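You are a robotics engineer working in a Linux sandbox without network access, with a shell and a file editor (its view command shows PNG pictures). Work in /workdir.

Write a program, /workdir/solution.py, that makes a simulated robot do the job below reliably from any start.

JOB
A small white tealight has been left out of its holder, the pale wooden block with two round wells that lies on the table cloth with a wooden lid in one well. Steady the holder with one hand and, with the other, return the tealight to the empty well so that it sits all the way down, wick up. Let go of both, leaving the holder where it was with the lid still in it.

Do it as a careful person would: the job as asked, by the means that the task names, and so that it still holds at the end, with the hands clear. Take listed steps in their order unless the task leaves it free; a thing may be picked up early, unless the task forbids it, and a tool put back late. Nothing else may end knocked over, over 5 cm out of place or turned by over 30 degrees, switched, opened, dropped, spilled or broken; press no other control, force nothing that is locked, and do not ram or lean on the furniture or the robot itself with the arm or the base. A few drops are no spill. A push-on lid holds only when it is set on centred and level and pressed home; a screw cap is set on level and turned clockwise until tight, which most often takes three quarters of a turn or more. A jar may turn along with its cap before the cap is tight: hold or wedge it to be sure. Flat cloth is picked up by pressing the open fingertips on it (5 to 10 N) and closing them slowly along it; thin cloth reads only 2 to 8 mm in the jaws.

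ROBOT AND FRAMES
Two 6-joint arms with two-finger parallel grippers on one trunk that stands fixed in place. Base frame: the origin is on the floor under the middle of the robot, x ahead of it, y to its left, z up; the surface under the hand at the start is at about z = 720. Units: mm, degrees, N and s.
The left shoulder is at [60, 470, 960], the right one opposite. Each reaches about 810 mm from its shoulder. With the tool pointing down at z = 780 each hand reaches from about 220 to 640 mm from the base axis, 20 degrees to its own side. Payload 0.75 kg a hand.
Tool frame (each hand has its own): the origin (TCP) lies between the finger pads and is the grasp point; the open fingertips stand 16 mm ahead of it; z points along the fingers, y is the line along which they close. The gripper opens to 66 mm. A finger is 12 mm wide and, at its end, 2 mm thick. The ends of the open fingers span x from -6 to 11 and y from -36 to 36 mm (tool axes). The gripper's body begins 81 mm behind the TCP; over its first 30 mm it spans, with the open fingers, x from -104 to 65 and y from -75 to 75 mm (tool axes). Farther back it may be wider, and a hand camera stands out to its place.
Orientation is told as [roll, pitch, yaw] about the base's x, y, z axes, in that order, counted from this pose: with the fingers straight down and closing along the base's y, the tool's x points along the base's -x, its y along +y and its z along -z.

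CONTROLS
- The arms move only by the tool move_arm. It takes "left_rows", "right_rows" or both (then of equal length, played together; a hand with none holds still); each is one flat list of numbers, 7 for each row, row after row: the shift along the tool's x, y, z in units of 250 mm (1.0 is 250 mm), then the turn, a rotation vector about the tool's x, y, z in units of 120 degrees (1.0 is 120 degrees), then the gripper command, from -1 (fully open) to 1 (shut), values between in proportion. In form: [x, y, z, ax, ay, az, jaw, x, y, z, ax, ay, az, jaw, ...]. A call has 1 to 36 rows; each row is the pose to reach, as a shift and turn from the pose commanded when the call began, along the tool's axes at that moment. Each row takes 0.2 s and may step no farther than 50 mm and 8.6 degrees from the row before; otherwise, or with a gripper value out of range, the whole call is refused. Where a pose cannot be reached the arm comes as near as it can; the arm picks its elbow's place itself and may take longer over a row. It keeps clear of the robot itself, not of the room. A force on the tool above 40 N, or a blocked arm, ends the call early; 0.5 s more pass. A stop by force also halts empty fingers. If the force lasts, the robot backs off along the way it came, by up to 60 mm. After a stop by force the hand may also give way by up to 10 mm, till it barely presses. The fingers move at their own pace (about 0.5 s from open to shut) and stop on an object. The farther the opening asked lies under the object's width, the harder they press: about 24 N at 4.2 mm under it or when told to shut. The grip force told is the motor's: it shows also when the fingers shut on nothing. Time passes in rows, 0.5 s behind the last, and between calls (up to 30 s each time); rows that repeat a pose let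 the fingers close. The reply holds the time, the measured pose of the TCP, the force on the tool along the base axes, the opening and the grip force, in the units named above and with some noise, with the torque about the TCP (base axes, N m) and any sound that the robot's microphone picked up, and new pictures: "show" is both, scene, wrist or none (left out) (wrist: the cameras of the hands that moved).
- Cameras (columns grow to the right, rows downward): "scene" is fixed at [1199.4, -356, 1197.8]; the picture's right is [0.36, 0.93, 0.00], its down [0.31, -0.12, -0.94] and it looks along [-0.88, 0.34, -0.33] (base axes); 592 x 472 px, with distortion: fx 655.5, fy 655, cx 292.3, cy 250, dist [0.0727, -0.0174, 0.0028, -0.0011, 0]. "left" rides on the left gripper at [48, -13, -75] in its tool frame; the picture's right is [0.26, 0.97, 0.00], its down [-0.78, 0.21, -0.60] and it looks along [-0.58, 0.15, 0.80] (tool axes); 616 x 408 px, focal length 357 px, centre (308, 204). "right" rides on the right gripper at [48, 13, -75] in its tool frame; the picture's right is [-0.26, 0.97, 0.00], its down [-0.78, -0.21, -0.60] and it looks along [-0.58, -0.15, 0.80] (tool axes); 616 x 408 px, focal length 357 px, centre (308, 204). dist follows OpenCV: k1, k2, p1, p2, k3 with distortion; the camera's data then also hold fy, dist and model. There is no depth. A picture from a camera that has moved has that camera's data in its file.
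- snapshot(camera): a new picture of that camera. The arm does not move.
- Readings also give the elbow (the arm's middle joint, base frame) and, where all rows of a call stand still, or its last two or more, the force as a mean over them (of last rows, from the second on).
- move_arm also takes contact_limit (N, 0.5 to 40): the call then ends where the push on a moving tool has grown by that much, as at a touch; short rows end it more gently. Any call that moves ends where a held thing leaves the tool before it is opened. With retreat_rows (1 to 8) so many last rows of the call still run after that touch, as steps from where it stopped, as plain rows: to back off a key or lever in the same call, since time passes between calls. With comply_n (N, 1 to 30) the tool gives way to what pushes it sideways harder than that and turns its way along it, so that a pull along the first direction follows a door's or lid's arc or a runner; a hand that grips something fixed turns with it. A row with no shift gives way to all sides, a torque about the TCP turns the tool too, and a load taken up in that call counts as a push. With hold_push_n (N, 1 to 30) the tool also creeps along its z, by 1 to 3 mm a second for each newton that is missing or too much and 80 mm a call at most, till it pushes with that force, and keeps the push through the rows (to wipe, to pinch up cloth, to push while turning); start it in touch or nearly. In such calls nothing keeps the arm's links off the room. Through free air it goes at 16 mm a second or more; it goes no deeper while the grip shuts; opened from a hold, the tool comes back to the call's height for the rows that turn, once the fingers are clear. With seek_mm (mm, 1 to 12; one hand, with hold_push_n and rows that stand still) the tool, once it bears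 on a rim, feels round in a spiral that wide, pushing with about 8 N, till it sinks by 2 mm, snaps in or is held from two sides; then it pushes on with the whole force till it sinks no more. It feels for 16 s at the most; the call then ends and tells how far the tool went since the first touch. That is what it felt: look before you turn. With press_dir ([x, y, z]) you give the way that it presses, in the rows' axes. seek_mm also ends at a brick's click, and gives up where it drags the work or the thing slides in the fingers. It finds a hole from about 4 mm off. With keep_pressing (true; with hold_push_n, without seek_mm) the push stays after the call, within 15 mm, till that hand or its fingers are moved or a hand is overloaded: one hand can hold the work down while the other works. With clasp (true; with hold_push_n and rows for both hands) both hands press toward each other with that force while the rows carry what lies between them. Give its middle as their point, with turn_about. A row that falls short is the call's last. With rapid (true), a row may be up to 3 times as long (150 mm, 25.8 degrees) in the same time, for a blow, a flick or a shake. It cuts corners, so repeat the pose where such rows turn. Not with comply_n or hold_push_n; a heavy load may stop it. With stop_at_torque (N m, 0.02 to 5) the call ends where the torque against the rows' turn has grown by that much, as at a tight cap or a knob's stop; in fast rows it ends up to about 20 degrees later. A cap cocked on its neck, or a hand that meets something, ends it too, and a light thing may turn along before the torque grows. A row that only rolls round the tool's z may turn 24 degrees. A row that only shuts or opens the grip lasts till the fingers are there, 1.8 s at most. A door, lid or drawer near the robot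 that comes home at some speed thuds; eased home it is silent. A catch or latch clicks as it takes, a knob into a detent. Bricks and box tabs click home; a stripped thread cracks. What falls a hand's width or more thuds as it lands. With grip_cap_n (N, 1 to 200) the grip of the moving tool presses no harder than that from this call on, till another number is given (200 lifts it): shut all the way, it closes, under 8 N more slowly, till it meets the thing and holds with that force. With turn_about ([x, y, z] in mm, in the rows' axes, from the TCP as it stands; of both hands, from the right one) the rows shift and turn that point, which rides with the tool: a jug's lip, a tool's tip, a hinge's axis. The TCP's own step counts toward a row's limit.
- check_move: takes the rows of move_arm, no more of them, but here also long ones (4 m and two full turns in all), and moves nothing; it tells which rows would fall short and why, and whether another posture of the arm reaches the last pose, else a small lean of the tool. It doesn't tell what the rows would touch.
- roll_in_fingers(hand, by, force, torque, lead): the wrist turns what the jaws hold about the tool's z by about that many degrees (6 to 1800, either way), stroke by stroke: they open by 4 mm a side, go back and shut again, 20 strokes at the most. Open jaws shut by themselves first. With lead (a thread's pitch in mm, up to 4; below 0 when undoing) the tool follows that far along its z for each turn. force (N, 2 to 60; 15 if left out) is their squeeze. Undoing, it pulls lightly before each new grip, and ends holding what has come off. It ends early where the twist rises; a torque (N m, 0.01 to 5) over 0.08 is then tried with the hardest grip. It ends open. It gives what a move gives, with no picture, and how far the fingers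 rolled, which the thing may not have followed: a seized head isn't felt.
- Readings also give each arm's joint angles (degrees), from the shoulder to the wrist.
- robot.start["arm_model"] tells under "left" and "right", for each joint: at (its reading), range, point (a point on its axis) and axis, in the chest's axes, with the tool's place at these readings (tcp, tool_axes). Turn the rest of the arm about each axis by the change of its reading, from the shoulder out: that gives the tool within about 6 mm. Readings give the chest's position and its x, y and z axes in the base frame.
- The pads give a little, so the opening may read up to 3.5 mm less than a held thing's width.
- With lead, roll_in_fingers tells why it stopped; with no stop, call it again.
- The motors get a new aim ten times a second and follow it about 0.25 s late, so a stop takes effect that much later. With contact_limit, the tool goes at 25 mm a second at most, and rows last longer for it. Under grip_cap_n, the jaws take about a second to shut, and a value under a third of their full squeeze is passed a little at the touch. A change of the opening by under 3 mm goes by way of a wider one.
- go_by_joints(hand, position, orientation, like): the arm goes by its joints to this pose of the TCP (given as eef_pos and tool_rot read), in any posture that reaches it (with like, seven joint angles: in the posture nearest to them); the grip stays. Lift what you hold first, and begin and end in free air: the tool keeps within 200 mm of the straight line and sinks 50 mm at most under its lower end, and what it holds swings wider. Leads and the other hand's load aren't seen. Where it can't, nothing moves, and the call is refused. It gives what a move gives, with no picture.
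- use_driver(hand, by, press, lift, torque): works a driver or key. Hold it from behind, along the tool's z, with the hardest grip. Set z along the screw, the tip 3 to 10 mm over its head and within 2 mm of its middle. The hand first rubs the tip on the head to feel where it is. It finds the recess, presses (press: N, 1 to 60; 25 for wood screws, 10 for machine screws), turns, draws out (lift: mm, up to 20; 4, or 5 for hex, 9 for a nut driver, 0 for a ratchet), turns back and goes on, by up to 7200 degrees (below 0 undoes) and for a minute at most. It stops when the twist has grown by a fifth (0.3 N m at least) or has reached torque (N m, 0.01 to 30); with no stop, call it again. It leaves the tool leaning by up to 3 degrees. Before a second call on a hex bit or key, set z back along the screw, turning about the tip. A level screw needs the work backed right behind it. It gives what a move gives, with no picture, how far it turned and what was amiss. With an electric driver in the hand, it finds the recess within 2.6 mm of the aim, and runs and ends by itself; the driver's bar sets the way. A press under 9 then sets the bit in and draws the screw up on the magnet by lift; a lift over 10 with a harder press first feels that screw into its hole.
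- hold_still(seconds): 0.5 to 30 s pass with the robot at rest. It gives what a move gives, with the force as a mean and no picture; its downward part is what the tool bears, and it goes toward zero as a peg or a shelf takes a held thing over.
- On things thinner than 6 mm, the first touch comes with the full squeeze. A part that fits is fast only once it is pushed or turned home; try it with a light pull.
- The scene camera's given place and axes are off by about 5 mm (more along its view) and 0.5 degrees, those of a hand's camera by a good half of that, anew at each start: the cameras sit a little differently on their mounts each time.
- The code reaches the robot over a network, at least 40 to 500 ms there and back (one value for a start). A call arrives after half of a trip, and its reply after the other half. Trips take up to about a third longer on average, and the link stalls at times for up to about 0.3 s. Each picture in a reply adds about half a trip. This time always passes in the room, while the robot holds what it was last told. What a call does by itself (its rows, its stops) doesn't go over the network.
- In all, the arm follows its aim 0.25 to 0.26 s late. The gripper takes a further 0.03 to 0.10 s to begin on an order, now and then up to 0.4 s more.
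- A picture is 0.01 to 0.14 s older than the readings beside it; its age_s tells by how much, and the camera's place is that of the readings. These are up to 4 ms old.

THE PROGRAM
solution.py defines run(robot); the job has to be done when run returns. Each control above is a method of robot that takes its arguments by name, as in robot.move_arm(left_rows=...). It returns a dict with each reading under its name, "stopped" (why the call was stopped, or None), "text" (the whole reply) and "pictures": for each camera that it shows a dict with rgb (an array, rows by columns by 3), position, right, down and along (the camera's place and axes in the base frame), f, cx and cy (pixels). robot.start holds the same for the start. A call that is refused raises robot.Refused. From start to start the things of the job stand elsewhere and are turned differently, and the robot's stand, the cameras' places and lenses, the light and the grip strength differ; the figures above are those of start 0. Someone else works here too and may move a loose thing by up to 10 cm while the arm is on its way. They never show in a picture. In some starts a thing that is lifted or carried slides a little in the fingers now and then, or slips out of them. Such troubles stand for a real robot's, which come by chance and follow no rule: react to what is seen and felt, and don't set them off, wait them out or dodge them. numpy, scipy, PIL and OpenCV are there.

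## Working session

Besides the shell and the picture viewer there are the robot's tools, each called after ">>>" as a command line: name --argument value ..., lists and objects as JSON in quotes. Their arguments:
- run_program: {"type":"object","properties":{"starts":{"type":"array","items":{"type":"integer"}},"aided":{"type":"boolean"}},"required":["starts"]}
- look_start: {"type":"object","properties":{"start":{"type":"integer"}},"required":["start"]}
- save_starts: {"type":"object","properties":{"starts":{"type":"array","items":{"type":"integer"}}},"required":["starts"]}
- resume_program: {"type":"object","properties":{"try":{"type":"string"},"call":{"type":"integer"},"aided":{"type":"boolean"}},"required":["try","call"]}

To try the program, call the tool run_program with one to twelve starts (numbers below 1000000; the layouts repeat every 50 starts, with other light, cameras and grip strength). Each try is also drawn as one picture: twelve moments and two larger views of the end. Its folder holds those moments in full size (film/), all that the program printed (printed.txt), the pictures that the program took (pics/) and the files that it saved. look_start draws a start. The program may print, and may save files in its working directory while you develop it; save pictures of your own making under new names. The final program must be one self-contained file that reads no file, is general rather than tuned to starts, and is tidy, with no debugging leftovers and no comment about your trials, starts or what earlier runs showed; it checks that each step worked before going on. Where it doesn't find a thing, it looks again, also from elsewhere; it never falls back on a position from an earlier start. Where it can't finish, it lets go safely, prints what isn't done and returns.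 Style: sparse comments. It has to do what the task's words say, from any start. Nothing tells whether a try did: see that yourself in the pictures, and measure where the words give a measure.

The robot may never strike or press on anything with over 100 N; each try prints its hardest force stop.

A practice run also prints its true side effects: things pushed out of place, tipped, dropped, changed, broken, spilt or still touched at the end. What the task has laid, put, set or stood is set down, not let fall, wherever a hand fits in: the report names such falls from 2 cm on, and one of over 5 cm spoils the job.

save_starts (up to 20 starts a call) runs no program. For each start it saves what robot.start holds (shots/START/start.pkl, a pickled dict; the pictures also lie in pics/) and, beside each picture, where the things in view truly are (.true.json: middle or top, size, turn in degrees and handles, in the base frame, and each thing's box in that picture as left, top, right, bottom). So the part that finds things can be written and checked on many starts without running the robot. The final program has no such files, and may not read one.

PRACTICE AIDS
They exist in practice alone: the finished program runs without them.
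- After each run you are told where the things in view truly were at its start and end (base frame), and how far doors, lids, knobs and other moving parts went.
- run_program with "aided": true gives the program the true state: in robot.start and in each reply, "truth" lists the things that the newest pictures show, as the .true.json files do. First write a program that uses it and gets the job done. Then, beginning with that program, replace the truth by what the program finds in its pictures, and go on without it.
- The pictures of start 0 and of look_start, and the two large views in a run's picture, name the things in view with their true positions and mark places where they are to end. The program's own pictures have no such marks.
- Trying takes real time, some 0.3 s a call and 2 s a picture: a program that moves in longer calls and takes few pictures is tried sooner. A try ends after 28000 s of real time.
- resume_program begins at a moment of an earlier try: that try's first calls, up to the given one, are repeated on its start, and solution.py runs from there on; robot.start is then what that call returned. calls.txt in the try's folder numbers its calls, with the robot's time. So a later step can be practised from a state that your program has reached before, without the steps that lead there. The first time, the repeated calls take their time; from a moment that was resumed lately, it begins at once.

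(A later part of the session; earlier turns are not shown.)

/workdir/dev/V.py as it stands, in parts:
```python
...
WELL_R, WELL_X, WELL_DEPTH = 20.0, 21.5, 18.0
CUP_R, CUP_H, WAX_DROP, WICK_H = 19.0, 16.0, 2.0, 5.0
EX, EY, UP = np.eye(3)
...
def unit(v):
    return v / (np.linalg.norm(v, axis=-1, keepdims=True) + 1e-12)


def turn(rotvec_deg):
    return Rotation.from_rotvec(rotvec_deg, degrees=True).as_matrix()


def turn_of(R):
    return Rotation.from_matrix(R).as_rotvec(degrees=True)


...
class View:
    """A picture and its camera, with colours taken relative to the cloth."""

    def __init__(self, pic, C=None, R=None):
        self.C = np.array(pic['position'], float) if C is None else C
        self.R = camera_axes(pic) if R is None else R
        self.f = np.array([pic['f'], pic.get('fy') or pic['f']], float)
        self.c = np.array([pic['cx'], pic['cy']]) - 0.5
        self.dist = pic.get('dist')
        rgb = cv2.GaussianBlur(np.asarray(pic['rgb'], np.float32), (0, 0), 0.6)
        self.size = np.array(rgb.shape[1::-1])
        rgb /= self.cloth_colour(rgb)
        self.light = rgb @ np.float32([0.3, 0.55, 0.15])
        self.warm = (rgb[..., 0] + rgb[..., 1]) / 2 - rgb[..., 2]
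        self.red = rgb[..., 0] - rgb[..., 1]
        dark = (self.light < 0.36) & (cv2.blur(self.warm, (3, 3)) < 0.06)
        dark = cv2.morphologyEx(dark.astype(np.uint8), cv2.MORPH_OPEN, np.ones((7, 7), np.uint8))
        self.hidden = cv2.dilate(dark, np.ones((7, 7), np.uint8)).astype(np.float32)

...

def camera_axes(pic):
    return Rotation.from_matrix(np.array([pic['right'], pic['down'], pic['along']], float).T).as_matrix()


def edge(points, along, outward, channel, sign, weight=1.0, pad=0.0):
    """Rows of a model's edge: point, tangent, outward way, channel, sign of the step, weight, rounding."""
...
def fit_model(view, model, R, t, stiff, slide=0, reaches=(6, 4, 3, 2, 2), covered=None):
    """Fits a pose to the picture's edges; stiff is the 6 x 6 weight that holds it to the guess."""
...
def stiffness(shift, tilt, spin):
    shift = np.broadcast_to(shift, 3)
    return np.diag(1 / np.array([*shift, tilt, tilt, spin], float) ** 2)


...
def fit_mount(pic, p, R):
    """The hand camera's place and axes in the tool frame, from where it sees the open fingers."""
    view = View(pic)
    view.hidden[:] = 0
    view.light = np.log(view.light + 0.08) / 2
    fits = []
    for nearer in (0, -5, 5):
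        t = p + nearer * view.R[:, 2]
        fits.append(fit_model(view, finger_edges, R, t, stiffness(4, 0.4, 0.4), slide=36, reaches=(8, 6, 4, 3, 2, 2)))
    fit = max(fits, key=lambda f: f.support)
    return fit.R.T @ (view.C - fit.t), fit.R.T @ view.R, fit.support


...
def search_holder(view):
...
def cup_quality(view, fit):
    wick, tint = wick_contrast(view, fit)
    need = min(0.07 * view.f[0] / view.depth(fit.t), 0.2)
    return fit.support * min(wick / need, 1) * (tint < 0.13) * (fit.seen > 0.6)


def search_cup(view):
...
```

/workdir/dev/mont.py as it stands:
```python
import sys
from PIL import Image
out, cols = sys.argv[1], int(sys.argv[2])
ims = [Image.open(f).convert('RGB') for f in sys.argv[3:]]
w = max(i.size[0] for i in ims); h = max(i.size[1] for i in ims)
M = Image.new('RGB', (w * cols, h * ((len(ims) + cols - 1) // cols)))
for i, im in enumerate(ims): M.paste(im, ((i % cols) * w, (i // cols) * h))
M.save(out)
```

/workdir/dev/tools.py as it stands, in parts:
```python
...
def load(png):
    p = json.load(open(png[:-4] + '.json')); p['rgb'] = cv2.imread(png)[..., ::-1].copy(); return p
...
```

View /tmp/a.png

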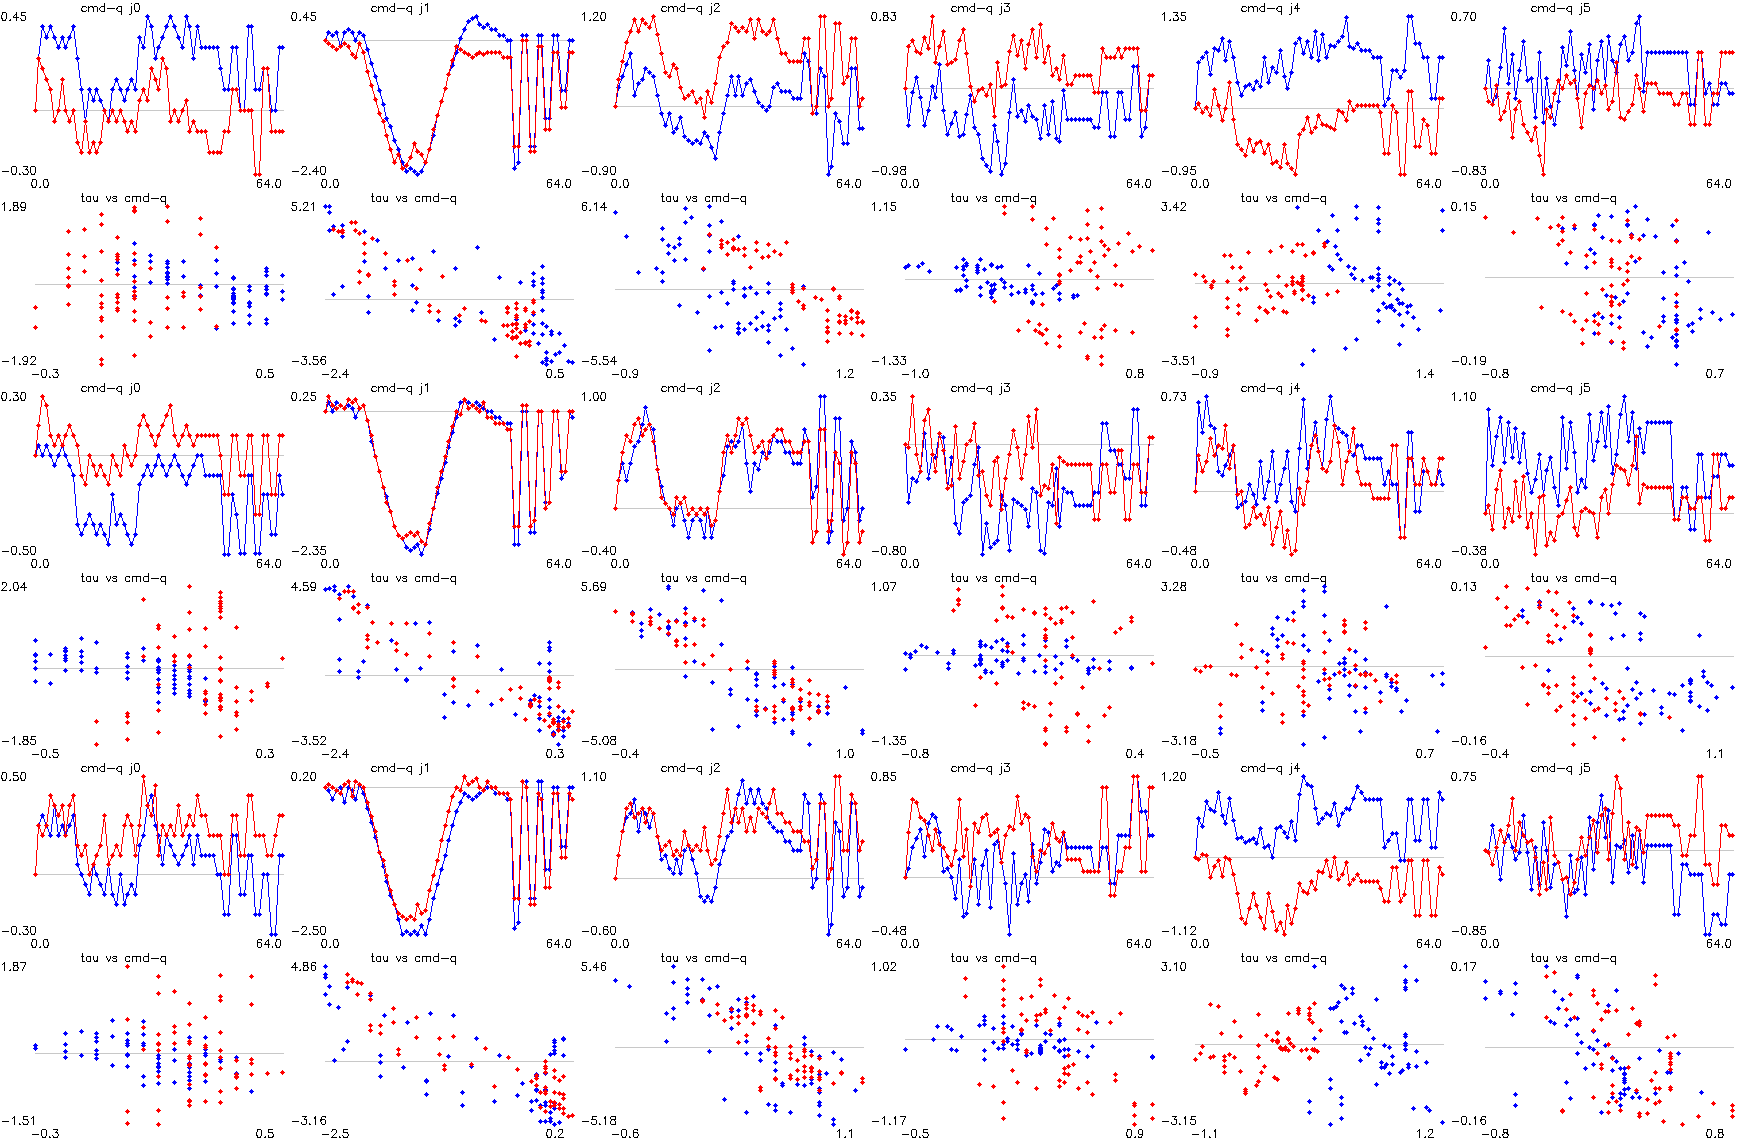

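```bash
cd /workdir; cat > dev/arm.py <<'E'


DOWN = np.diag([-1.0, 1.0, -1.0])
JOINTS = [0, 1, 3, 4, 5, 6]
PLAY = np.array([0.13, 1.0, 0.35, 0.12, 0.22, 0.08])  # half of each joint's friction dead band, degrees
OPEN = 66.0


def lean(heading, tilt):
    """Tool axes with the fingers tilted from straight down toward a heading, closing level."""
    return turn(heading * UP) @ turn(-tilt * EY) @ DOWN


def heading_of(v):
    return np.degrees(np.arctan2(v[1], v[0]))


class Arm:
    """One arm: its readings, kinematics and the slack that friction leaves in its joints."""

    def __init__(self, name, start):
        self.name = name
        model, chest = start['arm_model'][name], np.array(start['chest position'], float)
        self.zero = np.array(model['at'])[JOINTS]
        self.points = np.array(model['point'])[JOINTS] + chest
        self.axes = unit(np.array(model['axis'])[JOINTS])
        self.tcp = np.array(model['tcp']) + chest
        self.tool = Rotation.from_matrix(np.array(model['tool_axes']).T).as_matrix()
        self.shoulder = self.points[1]
        self.slack = np.zeros(6)
        self.opening = OPEN
        self.mount = None
        self.read(start)

    def read(self, reply):
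        self.p = np.array(reply[self.name + '_eef_pos'], float)
        self.R = Rotation.from_euler('xyz', reply[self.name + '_tool_rot'], degrees=True).as_matrix() @ DOWN
        self.q = np.array(reply[self.name + '_joint angles'], float)[JOINTS]
        self.width = reply[self.name + '_gripper_width']
        self.grip = reply[self.name + '_grip_force']
        self.force = np.array(reply[self.name + '_contact_force'], float)

    def forward(self, q):
        R, t, axes, points = np.eye(3), np.zeros(3), [], []
        for axis, point, angle in zip(self.axes, self.points, q - self.zero):
            axes.append(R @ axis)
            points.append(R @ point + t)
            step = turn(axis * angle)
            t, R = t + R @ (point - step @ point), R @ step
        p = R @ self.tcp + t
        return p, R @ self.tool, np.vstack([np.radians(np.cross(axes, p - np.array(points))).T, np.transpose(axes)])

    def rows(self, path):
        """Rows along a path of poses; each joint's aim leads it by its dead band."""
        q, (p, R) = self.q, (self.p, self.R)
        J = self.forward(q)[2]
        lead = J @ self.slack
        p0, R0 = p + lead[:3], turn(lead[3:]) @ R
        poses = []
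        for p1, R1 in path:
            dq = np.linalg.solve(J.T @ J + 1e-3 * np.eye(6), J.T @ np.r_[p1 - p, turn_of(R1 @ R.T)])
            self.slack = np.where(abs(dq) > 0.015, np.sign(dq) * PLAY, self.slack)
            if not poses:
                lead = J @ self.slack
                poses.append((p + lead[:3], turn(lead[3:]) @ R))
            q, p, R = q + np.clip(dq, -25, 25), p1, R1
            J = self.forward(q)[2]
            lead = J @ self.slack
            poses.append((p + lead[:3], turn(lead[3:]) @ R))
        rows, last = [], np.zeros(6)
        for p, R in poses:
            row = np.r_[R0.T @ (p - p0), turn_of(R0.T @ R)]
            count = int(max(np.linalg.norm((row - last)[:3]) / 48, np.linalg.norm((row - last)[3:]) / 8.2)) + 1
            rows += list(np.linspace(last, row, count + 1)[1:])
            last = row
        return rows

    def line(self, p, R, step):
        spin = turn_of(R @ self.R.T)
        count = int(max(np.linalg.norm(p - self.p) / step, np.linalg.norm(spin) / 5.5)) + 1
        return [(self.p + k * (p - self.p), turn(k * spin) @ self.R) for k in np.linspace(0, 1, count + 1)[1:]]

    def flat(self, rows):
        jaw = float(np.clip(1 - 2 * self.opening / OPEN, -1, 1))
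        return [float(v) for row in rows for v in (*(row[:3] / 250), *(row[3:] / 120), jaw)]

    def view(self, pic):
        if self.mount is None:
            return View(pic)
        return View(pic, self.p + self.R @ self.mount[0], self.R @ self.mount[1])
E
cat > dev/e3.py <<'E'

import pickle
np.set_printoptions(precision=2, suppress=True, linewidth=200)
TIP = np.array([8.4, 0, 16.25])

class Job:
    def __init__(self, robot):
        self.robot = robot
        self.L, self.R = Arm('left', robot.start), Arm('right', robot.start)
        self.reply = robot.start
        self.log = []
        self.n = 0
    def take(self, reply, tag=''):
        self.reply = reply; self.n += 1
        for a in (self.L, self.R): a.read(reply)
        self.log.append((tag, self.n, {k: v for k, v in reply.items()}, {a.name: a.mount for a in (self.L, self.R)}))
        if reply['stopped']: print('   STOPPED', reply['stopped'])
    def send(self, rows, hold=1, tag='', **kw):
        n = max(len(r) for r in rows.values()) + hold
        self.take(self.robot.move_arm(**{a.name + '_rows': a.flat(list(r) + [r[-1]] * (n - len(r))) for a, r in rows.items()}, **kw), tag)
    def go(self, goals, step=25, tag='', **kw):
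        self.send({a: a.rows(a.line(*g, step)) for a, g in goals.items()}, tag=tag, **kw)
        for a, g in goals.items(): print(f'  [{self.n}] {self.reply["time_s"]}', a.name, tag, 'miss', a.p - g[0], turn_of(a.R @ g[1].T), 'F', a.force, a.width, a.grip)
    def grip(self, a, w, **kw):
        a.opening = w
        self.send({a: [np.zeros(6)]}, hold=2, tag='grip', **kw); print(f'  [{self.n}] grip', a.name, a.width, a.grip)
    def view(self, a):
        return a.view(self.reply['pictures'][a.name])
    def truth(self):
        t = self.reply.get('truth') or []
        t = t['things'] if isinstance(t, dict) else t
        print('    truth', [(x['name'][:8], x['centre'], x['yaw'], x['tilt']) for x in t if x['name'] in ('tealight', 'wooden holder block')])

def oriented(view, H):
    if H.R[1, 0] < 0: H.R = H.R @ turn([0, 0, 180])
    return H

def prepare(J):
    L, R = J.L, J.R; start = J.robot.start
    for a in (L, R):
        a.mount = fit_mount(start['pictures'][a.name], a.p, a.R)[:2]
    V = View(start['pictures']['scene']); H = oriented(V, search_holder(V)); T = search_cup(V)
    def far(p): return np.linalg.norm((p - L.shoulder)[:2])
    tilt = max(22, np.degrees(np.arcsin(np.clip((max(far(T.t), far(H.t + 21.5 * H.R[:, 0])) - 575) / 210, 0, .8))))
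    az = heading_of(T.t - L.shoulder); print('tilt', tilt, 'az', az)
    RL = lean(az, tilt); RR = lean(0, 45); pR = np.array([-28, 0, -20.]) - RR @ TIP
    u = turn(az * UP)[:, 0]
    J.go({L: (T.t - 45 * u + 85 * UP, RL), R: (H.t + H.R @ (pR + [-45, 0, 75]), H.R @ RR)}, show='wrist', tag='near')
    V = J.view(R); H = oriented(V, search_holder(V)); print('H', H.t, turn_of(H.R), H.support)
    for off in ([-25, 0, 35], [-12, 0, 14], [0, 0, 0], [0, 0, 0]):
        J.go({R: (H.t + H.R @ (pR + off), H.R @ RR)}, step=10, show='wrist', tag='holder')
        V = J.view(R); H = fit_model(V, holder_edges, H.R, H.t, stiffness(5, 1, 1), slide=20); print('H', H.t, turn_of(H.R), H.support, H.seen, 'off', H.R.T @ (R.p - H.t) - pR)
    J.grip(R, 0, grip_cap_n=15, show='both'); J.truth()
    J.take(J.robot.snapshot(camera='left'))
    V = J.view(L); T = search_cup(V)
    if T is None:
        T = search_cup(View(J.robot.snapshot(camera='scene')['pictures']['scene']))
        J.go({L: (T.t - 45 * u + 85 * UP, RL)}, show='wrist', tag='near'); V = J.view(L); T = search_cup(V)
    for off in ([-20, 0, 45], [-8, 0, 22], [0, 0, 4], [0, 0, 0], [0, 0, 0]):
        az = heading_of(T.t - L.shoulder); F = level(T.R) @ turn(az * UP); RL = lean(0, tilt); pL = np.array([-3, 0, -8.5]) - RL @ TIP
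        J.go({L: (T.t + F @ (pL + off), F @ RL)}, step=10, show='wrist', tag='cup')
        V = J.view(L); T1 = fit_model(V, cup_edges, T.R, T.t, stiffness(5, 1, 20), slide=20)
        if cup_quality(V, T1) < .5:
            print('lost'); T1 = search_cup(V) or search_cup(View(J.robot.snapshot(camera='scene')['pictures']['scene']))
        T = T1
        print('T', T.t, turn_of(level(T.R)), T.support, T.seen, 'off', F.T @ (L.p - T.t) - pL)
    J.grip(L, 0, grip_cap_n=15, show='both'); J.truth()
    return T, tilt

def level(R):
    axis = np.cross(UP, R[:, 2])
    return turn(unit(axis) * np.degrees(np.arcsin(np.linalg.norm(axis))))

def run(robot):
    J = Job(robot); L, R = J.L, J.R
    try:
        T, tilt = prepare(J)
        V = J.view(L); T = fit_model(V, cup_edges, T.R, T.t, stiffness(5, 3, 20), slide=10); print('T', T.t, turn_of(level(T.R)), T.support)
        cupR, cupt = L.R.T @ T.R, L.R.T @ (T.t - L.p)
        J.go({L: (L.p + 10 * UP, L.R)}, step=5, show='wrist', tag='lift'); J.truth()
        J.go({L: (L.p + 40 * UP, L.R)}, step=10, show='wrist', tag='lift'); J.truth()
        Vs = View(robot.start['pictures']['scene']); H = oriented(Vs, search_holder(Vs))
        well = H.t + WELL_X * H.R[:, 0]; az = heading_of(well - L.shoulder); u = turn(az * UP)[:, 0]
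        R1 = turn((az - heading_of(L.R[:, 2])) * UP) @ L.R
        p1 = well - 45 * u - R1 @ cupt; p1[2] = L.p[2]
        J.go({L: (p1, R1)}, step=15, show='both', tag='carry'); J.truth()
        V = J.view(L); H = fit_model(V, holder_edges, H.R, H.t, stiffness(15, 4, 5), slide=50, reaches=(10, 8, 6, 4, 3, 2, 2)); print('H', H.t, turn_of(H.R), H.support, H.seen)
        for gap in (12, 6, 3):
            well = H.t + WELL_X * H.R[:, 0]
            J.go({L: (well + (CUP_H + gap) * H.R[:, 2] - L.R @ cupt, L.R)}, step=10, show='both', tag='over'); J.truth()
            V = J.view(L); H = fit_model(V, holder_edges, H.R, H.t, stiffness(3, 1, 1), slide=10); print('H', H.t, turn_of(H.R), H.support, H.seen)
    finally:
        pickle.dump(J.log, open('log.pkl', 'wb'))
E
cat dev/V.py dev/arm.py dev/e3.py > solution.py
```

```text
(no output)
```

>>> run_program --starts '[4]' --aided true

```text
start 4: the program crashed; ended at 14 s after 7 calls; force stops 0; side effects: block is still touched; picture: runs/005_start4/film.png
truly, at the start (base frame, mm): wooden holder block middle [420.0, -50.0, 736.0], turned -90.0 degrees; tealight middle [435.0, 163.0, 728.0], turned -22.0 degrees; block top [420.0, -29.0, 735.0], turned -90.0 degrees; round wooden lid middle [420.0, -72.0, 740.0], turned -90.0 degrees; felt waxing block middle [600.0, 180.0, 735.0], turned -98.0 degrees
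truly, at the end (base frame, mm): wooden holder block middle [422.0, -49.0, 737.0], turned -89.0 degrees; tealight middle [435.0, 163.0, 728.0], turned -22.0 degrees; block top [422.0, -28.0, 736.0], turned -89.0 degrees; round wooden lid middle [422.0, -71.0, 741.0], turned -90.0 degrees; felt waxing block middle [600.0, 180.0, 735.0], turned -98.0 degrees; sanding block middle [670.0, -100.0, 735.0], turned -15.0 degrees; beeswax block middle [650.0, -230.0, 732.0], turned -78.0 degrees
tilt 22 az -38.70437632980549
  [1] 5.0 left near miss [-0.58 -0.67 -2.57] [ 0.3   0.53 -0.03] F [ 1.1 -2.   6.1] 66.0 0.1
  [1] 5.0 right near miss [-0.7   0.47 -1.75] [-0.08  0.38 -0.08] F [-12.   -4.7   5.7] 66.0 0.0
H [418.21 -50.59 742.9 ] [-2.88 -0.28 91.06] 0.9586466165413535
  [2] 7.2 right holder miss [ 0.36  0.58 -0.2 ] [ 0.21 -0.11  0.  ] F [-9.6 -7.9  6.2] 66.0 0.0
H [416.39 -50.19 743.75] [-3.03  0.02 90.71] 0.9630284581043765 0.9722222222222222 off [-24.97  -2.45  33.58]
  [3] 8.9 right holder miss [-0.05 -0.37 -0.32] [-0.12 -0.08  0.6 ] F [-9.  -8.3  7.9] 66.0 0.0
H [415.83 -49.69 744.54] [-3.01  0.04 90.82] 0.9313531353135315 1.0 off [-12.85  -0.36  12.85]
  [4] 10.3 right holder miss [ 0.02  0.3  -0.32] [-0.22  0.11 -0.51] F [-8.7 -7.6  7.6] 66.0 0.1
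H [415.76 -49.27 744.85] [-3.2   0.16 90.78] 0.9040639573617588 0.9888888888888889 off [-0.09 -0.08 -0.75]
  [5] 11.6 right holder miss [-0.09  0.78  0.56] [ 0.38  0.02 -0.  ] F [-3.8 -0.8 -5.6] 66.0 0.0
H [415.47 -49.16 744.95] [-3.12  0.1  90.83] 0.9060626249167221 0.9888888888888889 off [ 0.66 -0.2   0.52]
  [6] grip right 44.6 13.2
    truth [('wooden h', [422.0, -49.0, 737.0], -89.0, 0), ('tealight', [435.0, 163.0, 728.0], -22.0, 0)]
Traceback (most recent call last):
  File "solution.py", line 525, in run
    T, tilt = prepare(J)
              ~~~~~~~^^^
  File "solution.py", line 502, in prepare
    J.take(J.robot.snapshot(camera='left'))
    ~~~~~~^^^^^^^^^^^^^^^^^^^^^^^^^^^^^^^^^
  File "solution.py", line 463, in take
    for a in (self.L, self.R): a.read(reply)
                               ~~~~~~^^^^^^^
  File "solution.py", line 394, in read
    self.p = np.array(reply[self.name + '_eef_pos'], float)
                      ~~~~~^^^^^^^^^^^^^^^^^^^^^^^^
KeyError: 'left_eef_pos'
```

```bash
cd /workdir; python3 - <<'E'
s=open('dev/vis.py').read()
s=s.replace('''    def __init__(self, pic, C=None, R=None):
        self.C = np.array(pic['position'], float) if C is None else C
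        self.R = camera_axes(pic) if R is None else R
''','''    def __init__(self, pic, mount=None):
        self.C = np.array(pic['position'], float)
        self.R = Rotation.from_matrix(np.array([pic['right'], pic['down'], pic['along']], float).T).as_matrix()
        if mount is not None:
            self.C, self.R = self.C + self.R @ mount[0], self.R @ mount[1]
''')
s=s.replace('''def camera_axes(pic):
    return Rotation.from_matrix(np.array([pic['right'], pic['down'], pic['along']], float).T).as_matrix()


''','')
s=s.replace('''    return fit.R.T @ (view.C - fit.t), fit.R.T @ view.R, fit.support''','''    back = R @ fit.R.T
    return view.R.T @ (p + back @ (view.C - fit.t) - view.C), view.R.T @ back @ view.R, fit.support''')
open('dev/vis.py','w').write(s)
s=open('dev/arm.py').read()
s=s[:s.index("\n    def view(self, pic):")]
open('dev/arm.py','w').write(s)
s=open('dev/e3.py').read()
s=s.replace("return a.view(self.reply['pictures'][a.name])","return View(self.reply['pictures'][a.name], a.mount)")
s=s.replace("J.take(J.robot.snapshot(camera='left'))","J.send({L: [np.zeros(6)]}, hold=0, show='wrist')")
open('dev/e3.py','w').write(s)
E
cat dev/vis.py dev/vis2.py > dev/V.py; cat dev/V.py dev/arm.py dev/e3.py > solution.py
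```

```text
(no output)
```

>>> run_program --starts '[4]' --aided true

```text
start 4: the program ran to its end; ended at 38 s after 19 calls; force stops 0; side effects: block is still touched; tealight is still touched; picture: runs/006_start4/film.png
truly, at the start (base frame, mm): wooden holder block middle [420.0, -50.0, 736.0], turned -90.0 degrees; tealight middle [435.0, 163.0, 728.0], turned -22.0 degrees; block top [420.0, -29.0, 735.0], turned -90.0 degrees; round wooden lid middle [420.0, -72.0, 740.0], turned -90.0 degrees; felt waxing block middle [600.0, 180.0, 735.0], turned -98.0 degrees
truly, at the end (base frame, mm): wooden holder block middle [421.0, -51.0, 739.0], turned -90.0 degrees; tealight middle [423.0, -33.0, 770.0], turned -42.0 degrees; block top [421.0, -29.0, 737.0], turned -90.0 degrees; round wooden lid middle [421.0, -72.0, 743.0], turned -90.0 degrees; sanding block middle [670.0, -100.0, 735.0], turned -15.0 degrees; beeswax block middle [650.0, -230.0, 732.0], turned -78.0 degrees
1234054568 1.0 off [-18.91  -0.36  45.73]
  [9] 18.4 left cup miss [-0.71  0.33  0.61] [-0.08  0.06  0.26] F [-10.1   6.    4.9] 66.0 0.0
T [435.65 165.78 734.79] [1.56 0.41 0.  ] 0.8083490634593986 1.0 off [-8.81  0.26 22.12]
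  [10] 20.2 left cup miss [-0.34 -0.82 -0.53] [-0.09  0.2  -0.2 ] F [-10.3   7.3   7.2] 66.0 0.1
T [435.5  165.31 735.2 ] [1.77 0.29 0.  ] 0.7285220744409441 1.0 off [ 0.1  -0.41  3.08]
  [11] 21.4 left cup miss [-0.14  0.77 -0.03] [ 0.11  0.24 -0.1 ] F [-0.5  1.2  6.4] 66.0 0.0
T [435.43 165.52 735.16] [1.84 0.23 0.  ] 0.7292447085331742 1.0 off [-0.41  0.39 -0.01]
  [12] 22.7 left cup miss [ 0.84 -0.32  0.11] [ 0.08 -0.39  0.07] F [ 3.5 -2.   5.4] 66.0 0.1
T [435.52 165.53 735.45] [1.93 0.06 0.  ] 0.7199873322428303 1.0 off [ 0.8   0.21 -0.17]
  [13] grip left 36.9 12.0
    truth [('wooden h', [421.0, -50.0, 738.0], -90.0, 0), ('tealight', [435.0, 163.0, 729.0], -22.0, 0)]
T [435.79 165.85 735.39] [1.3  0.74 0.  ] 0.61761105636175
  [14] 27.2 left lift miss [-0.7 -0.5 -0.5] [-0.03  0.41 -0.01] F [  8.1  -7.2 -10.1] 36.9 13.0
    truth [('wooden h', [421.0, -50.0, 738.0], -90.0, 0), ('tealight', [435.0, 163.0, 738.0], -22.0, 0)]
  [15] 29.3 left lift miss [ 0.7 -1.3  1.2] [-0.45 -0.4  -0.14] F [  3.3  -3.7 -10.5] 36.9 12.8
    truth [('wooden h', [421.0, -50.0, 738.0], -90.0, 0), ('tealight', [435.0, 161.0, 780.0], -22.0, 1)]
  [16] 32.6 left carry miss [ 1.46  3.44 -2.1 ] [0.93 0.02 0.2 ] F [-4.7  7.2  3.8] 36.9 13.1
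    truth [('wooden h', [421.0, -50.0, 739.0], -90.0, 0), ('tealight', [385.0, 14.0, 779.0], -41.0, 0)]
H [422.04 -47.02 750.28] [ 1.14 -1.23 88.27] 0.6158789173819945 0.7055555555555556
  [17] 34.9 left over miss [-0.64 -0.05 -0.46] [-0.09 -0.05 -0.3 ] F [-15.2  18.2   3. ] 36.9 12.6
    truth [('wooden h', [421.0, -50.0, 739.0], -90.0, 0), ('tealight', [420.0, -29.0, 773.0], -42.0, 0)]
H [422.86 -46.89 751.08] [ 0.23 -1.45 88.93] 0.4379937225102282 0.6555555555555556
  [18] 36.2 left over miss [ 1.45 -1.55  3.4 ] [-0.48 -0.18  0.16] F [-11.9  15.1   4.7] 36.9 12.8
    truth [('wooden h', [421.0, -50.0, 739.0], -90.0, 0), ('tealight', [422.0, -30.0, 772.0], -42.0, 1)]
H [423.12 -46.84 750.97] [ 0.39 -1.74 88.97] 0.4158573076128959 0.6277777777777778
  [19] 37.5 left over miss [ 2.22 -3.52  4.82] [-1.04 -0.41 -0.17] F [  9.3 -12.4   8.3] 36.9 12.2
    truth [('wooden h', [421.0, -51.0, 739.0], -90.0, 0), ('tealight', [423.0, -33.0, 770.0], -42.0, 2)]
H [422.54 -47.1  750.5 ] [-0.03 -1.38 88.81] 0.4425105887865386 0.65
```

```bash
cd /workdir; P=runs/006_start4/pics; ls $P | grep png | tr '\n' ' '; python3 - <<'E'
import pickle
log=pickle.load(open('runs/006_start4/log.pkl','rb'))
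for tag,n,r,m in log:
    print(n,tag,r['right_eef_pos'],r['right_contact_force'],[l for l in r['text'].split('\n') if not l.split(':')[0].replace('left_','').replace('right_','') in ('time_s','eef_pos','tool_rot','contact_force','ft_torque','gripper_width','grip_force','joint angles','elbow','chest position','chest axes','mean force') and 'allow' not in l][:3])
E
python3 dev/mont.py /tmp/a.png 3 $P/012_left.png $P/013_left.png $P/016_left.png $P/017_left.png $P/019_left.png $P/019_scene.png
```

```text
000_left.png 000_right.png 000_scene.png 001_left.png 001_right.png 002_right.png 004_right.png 005_right.png 006_right.png 007_right.png 007_scene.png 008_left.png 009_left.png 010_left.png 011_left.png 013_left.png 014_left.png 015_left.png 015_scene.png 016_left.png 017_left.png 018_left.png 018_scene.png 019_left.png 019_scene.png 020_left.png 020_scene.png 021_left.png 021_scene.png 1 near [409.6, -122.4, 815.8] [-12.0, -4.7, 5.7] []
2 holder [419.8, -107.3, 777.8] [-9.3, -7.6, 6.4] []
3 holder [417.2, -95.3, 755.1] [-8.6, -8.1, 8.1] []
4 holder [417.5, -82.3, 741.9] [-10.6, -8.1, 6.7] []
5 holder [416.7, -82.3, 742.8] [7.8, 7.2, -10.9] []
6 grip [416.5, -83.4, 743.3] [8.5, 4.5, -2.5] []
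7  [416.5, -83.4, 743.4] [7.3, 3.5, -1.2] []
8 cup [416.5, -83.4, 743.6] [6.9, 3.6, -1.2] []
9 cup [416.5, -83.4, 743.8] [6.0, 3.4, -0.5] []
10 cup [416.4, -83.2, 743.9] [4.5, 4.6, 0.0] []
11 cup [416.5, -83.2, 744.1] [5.3, 3.4, -1.0] []
12 cup [416.5, -83.1, 744.3] [4.8, 2.7, 0.5] []
13 grip [416.6, -83.0, 744.7] [6.7, 5.0, -0.6] []
14 lift [416.6, -83.1, 744.9] [5.7, 3.6, 0.4] []
15 lift [416.5, -83.1, 745.1] [6.0, 4.0, 0.2] []
16 carry [416.6, -83.3, 745.3] [5.1, 2.4, -5.5] []
17 over [416.6, -83.2, 745.5] [3.8, 2.6, -4.7] []
18 over [416.8, -83.4, 745.7] [2.5, 3.1, -5.4] []
19 over [416.4, -83.6, 745.2] [3.6, 3.7, -7.4] []Traceback (most recent call last):
  File "/workdir/dev/mont.py", line 4, in <module>
    ims = [Image.open(f).convert('RGB') for f in sys.argv[3:]]
           ~~~~~~~~~~^^^
    fp = builtins.open(filename, "rb")
FileNotFoundError: [Errno 2] No such file or directory: 'runs/006_start4/pics/012_left.png'
```

View /tmp/a.png

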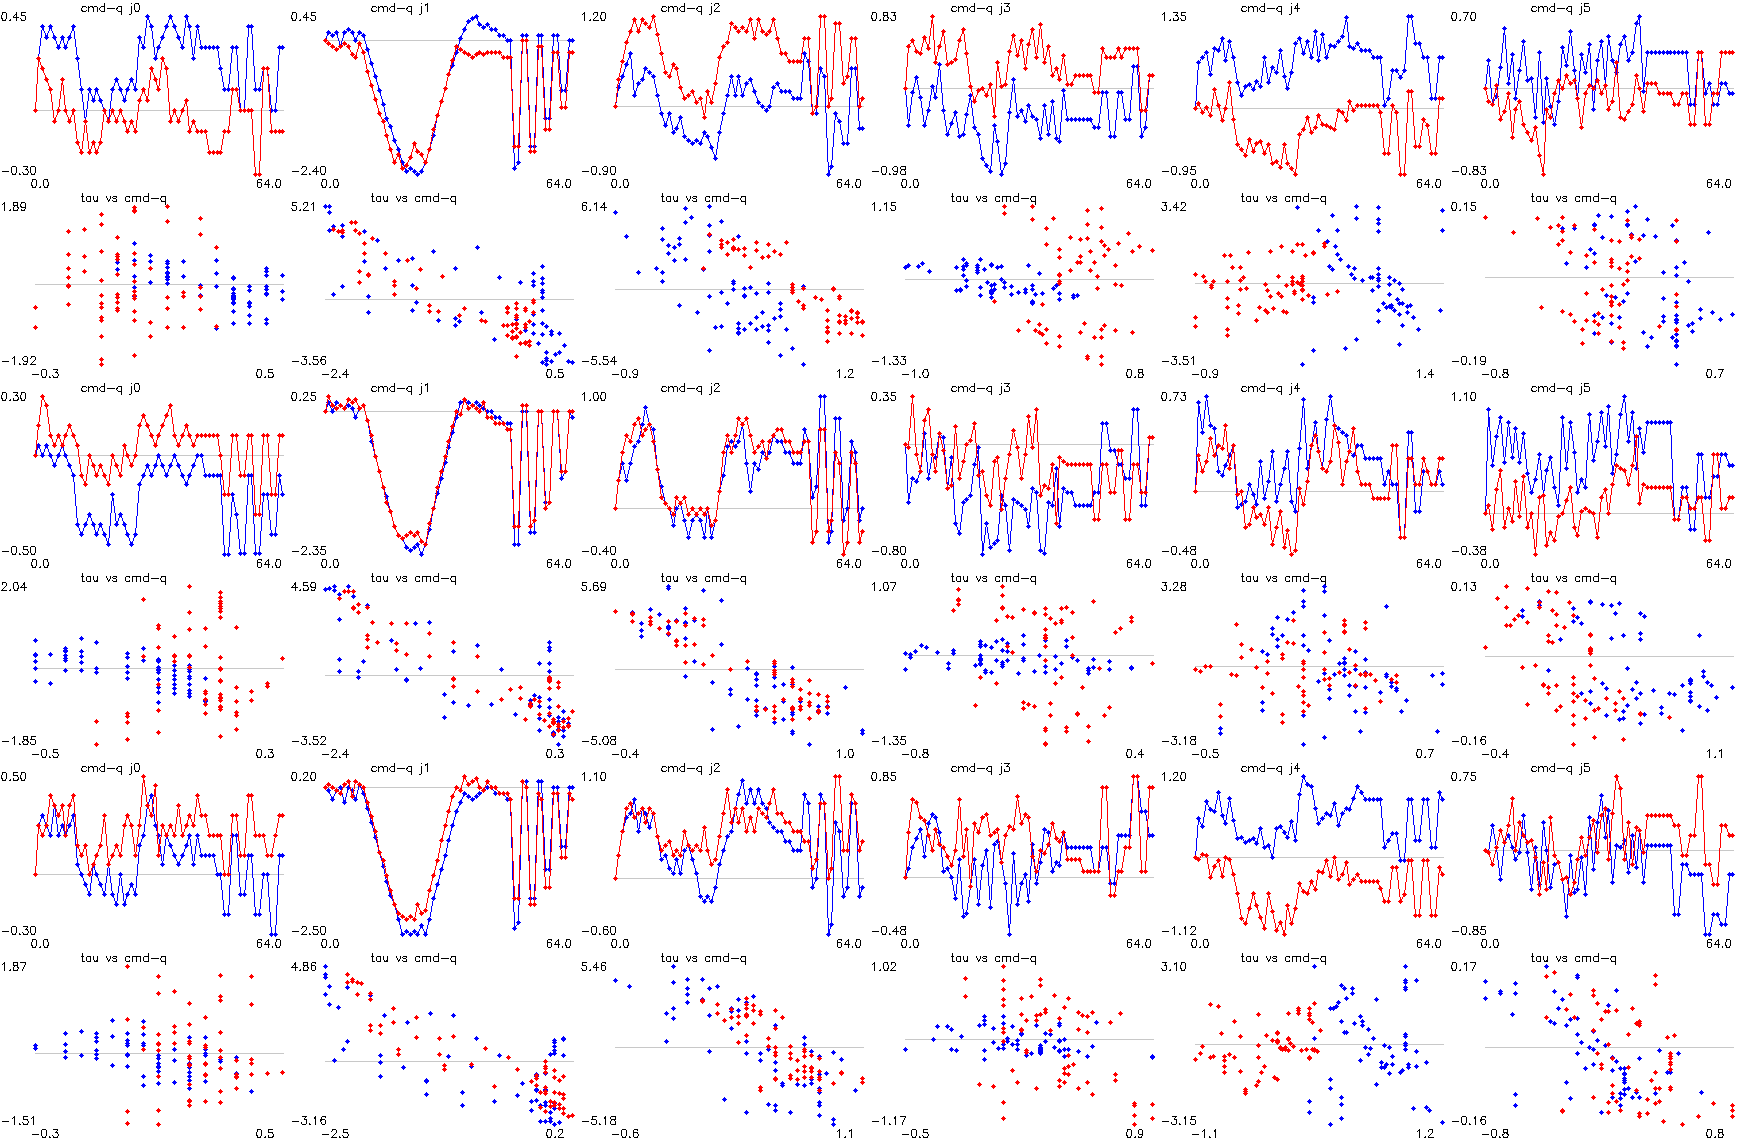

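```bash
cd /workdir; P=runs/006_start4/pics; python3 dev/mont.py /tmp/b.png 3 $P/014_left.png $P/015_left.png $P/018_left.png $P/019_left.png $P/021_left.png $P/021_scene.png; ls runs/006_start4/film
```

```text
00_0s.png
01_7s.png
02_14s.png
03_14s.png
04_20s.png
05_26s.png
06_33s.png
07_35s.png
08_36s.png
09_36s.png
10_38s.png
11_38s.png
```

View /tmp/b.png

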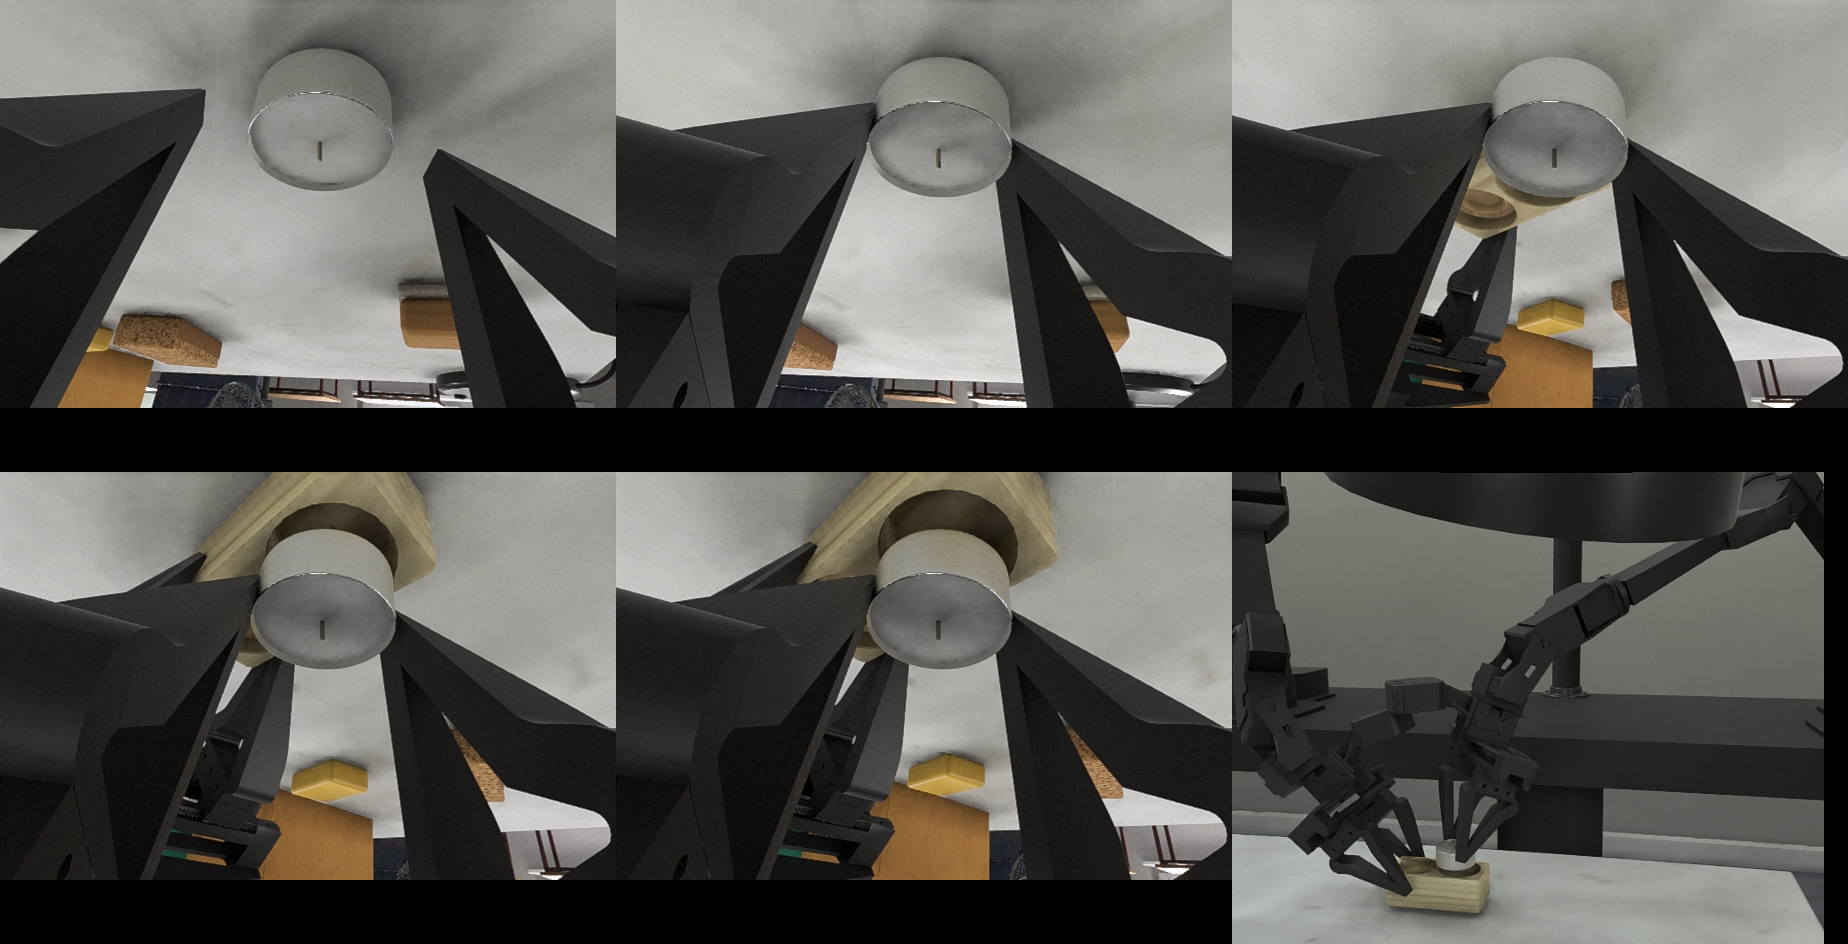

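```bash
cd /workdir; python3 -c "
import cv2,numpy as np
P='runs/006_start4/pics/'
def c(f,x,y,w=190,h=190):
    im=cv2.imread(P+f)[max(0,y-h//2):max(0,y-h//2)+h,x-w//2:x+w//2]
    return cv2.resize(np.clip(im[::-1,::-1]*1.25,0,255).astype(np.uint8),None,fx=3,fy=3,interpolation=cv2.INTER_CUBIC)
cv2.imwrite('/tmp/b.png',np.hstack([c('014_left.png',322,118),c('017_left.png',322,120),c('019_left.png',322,115)]))
"
```

```text
(no output)
```

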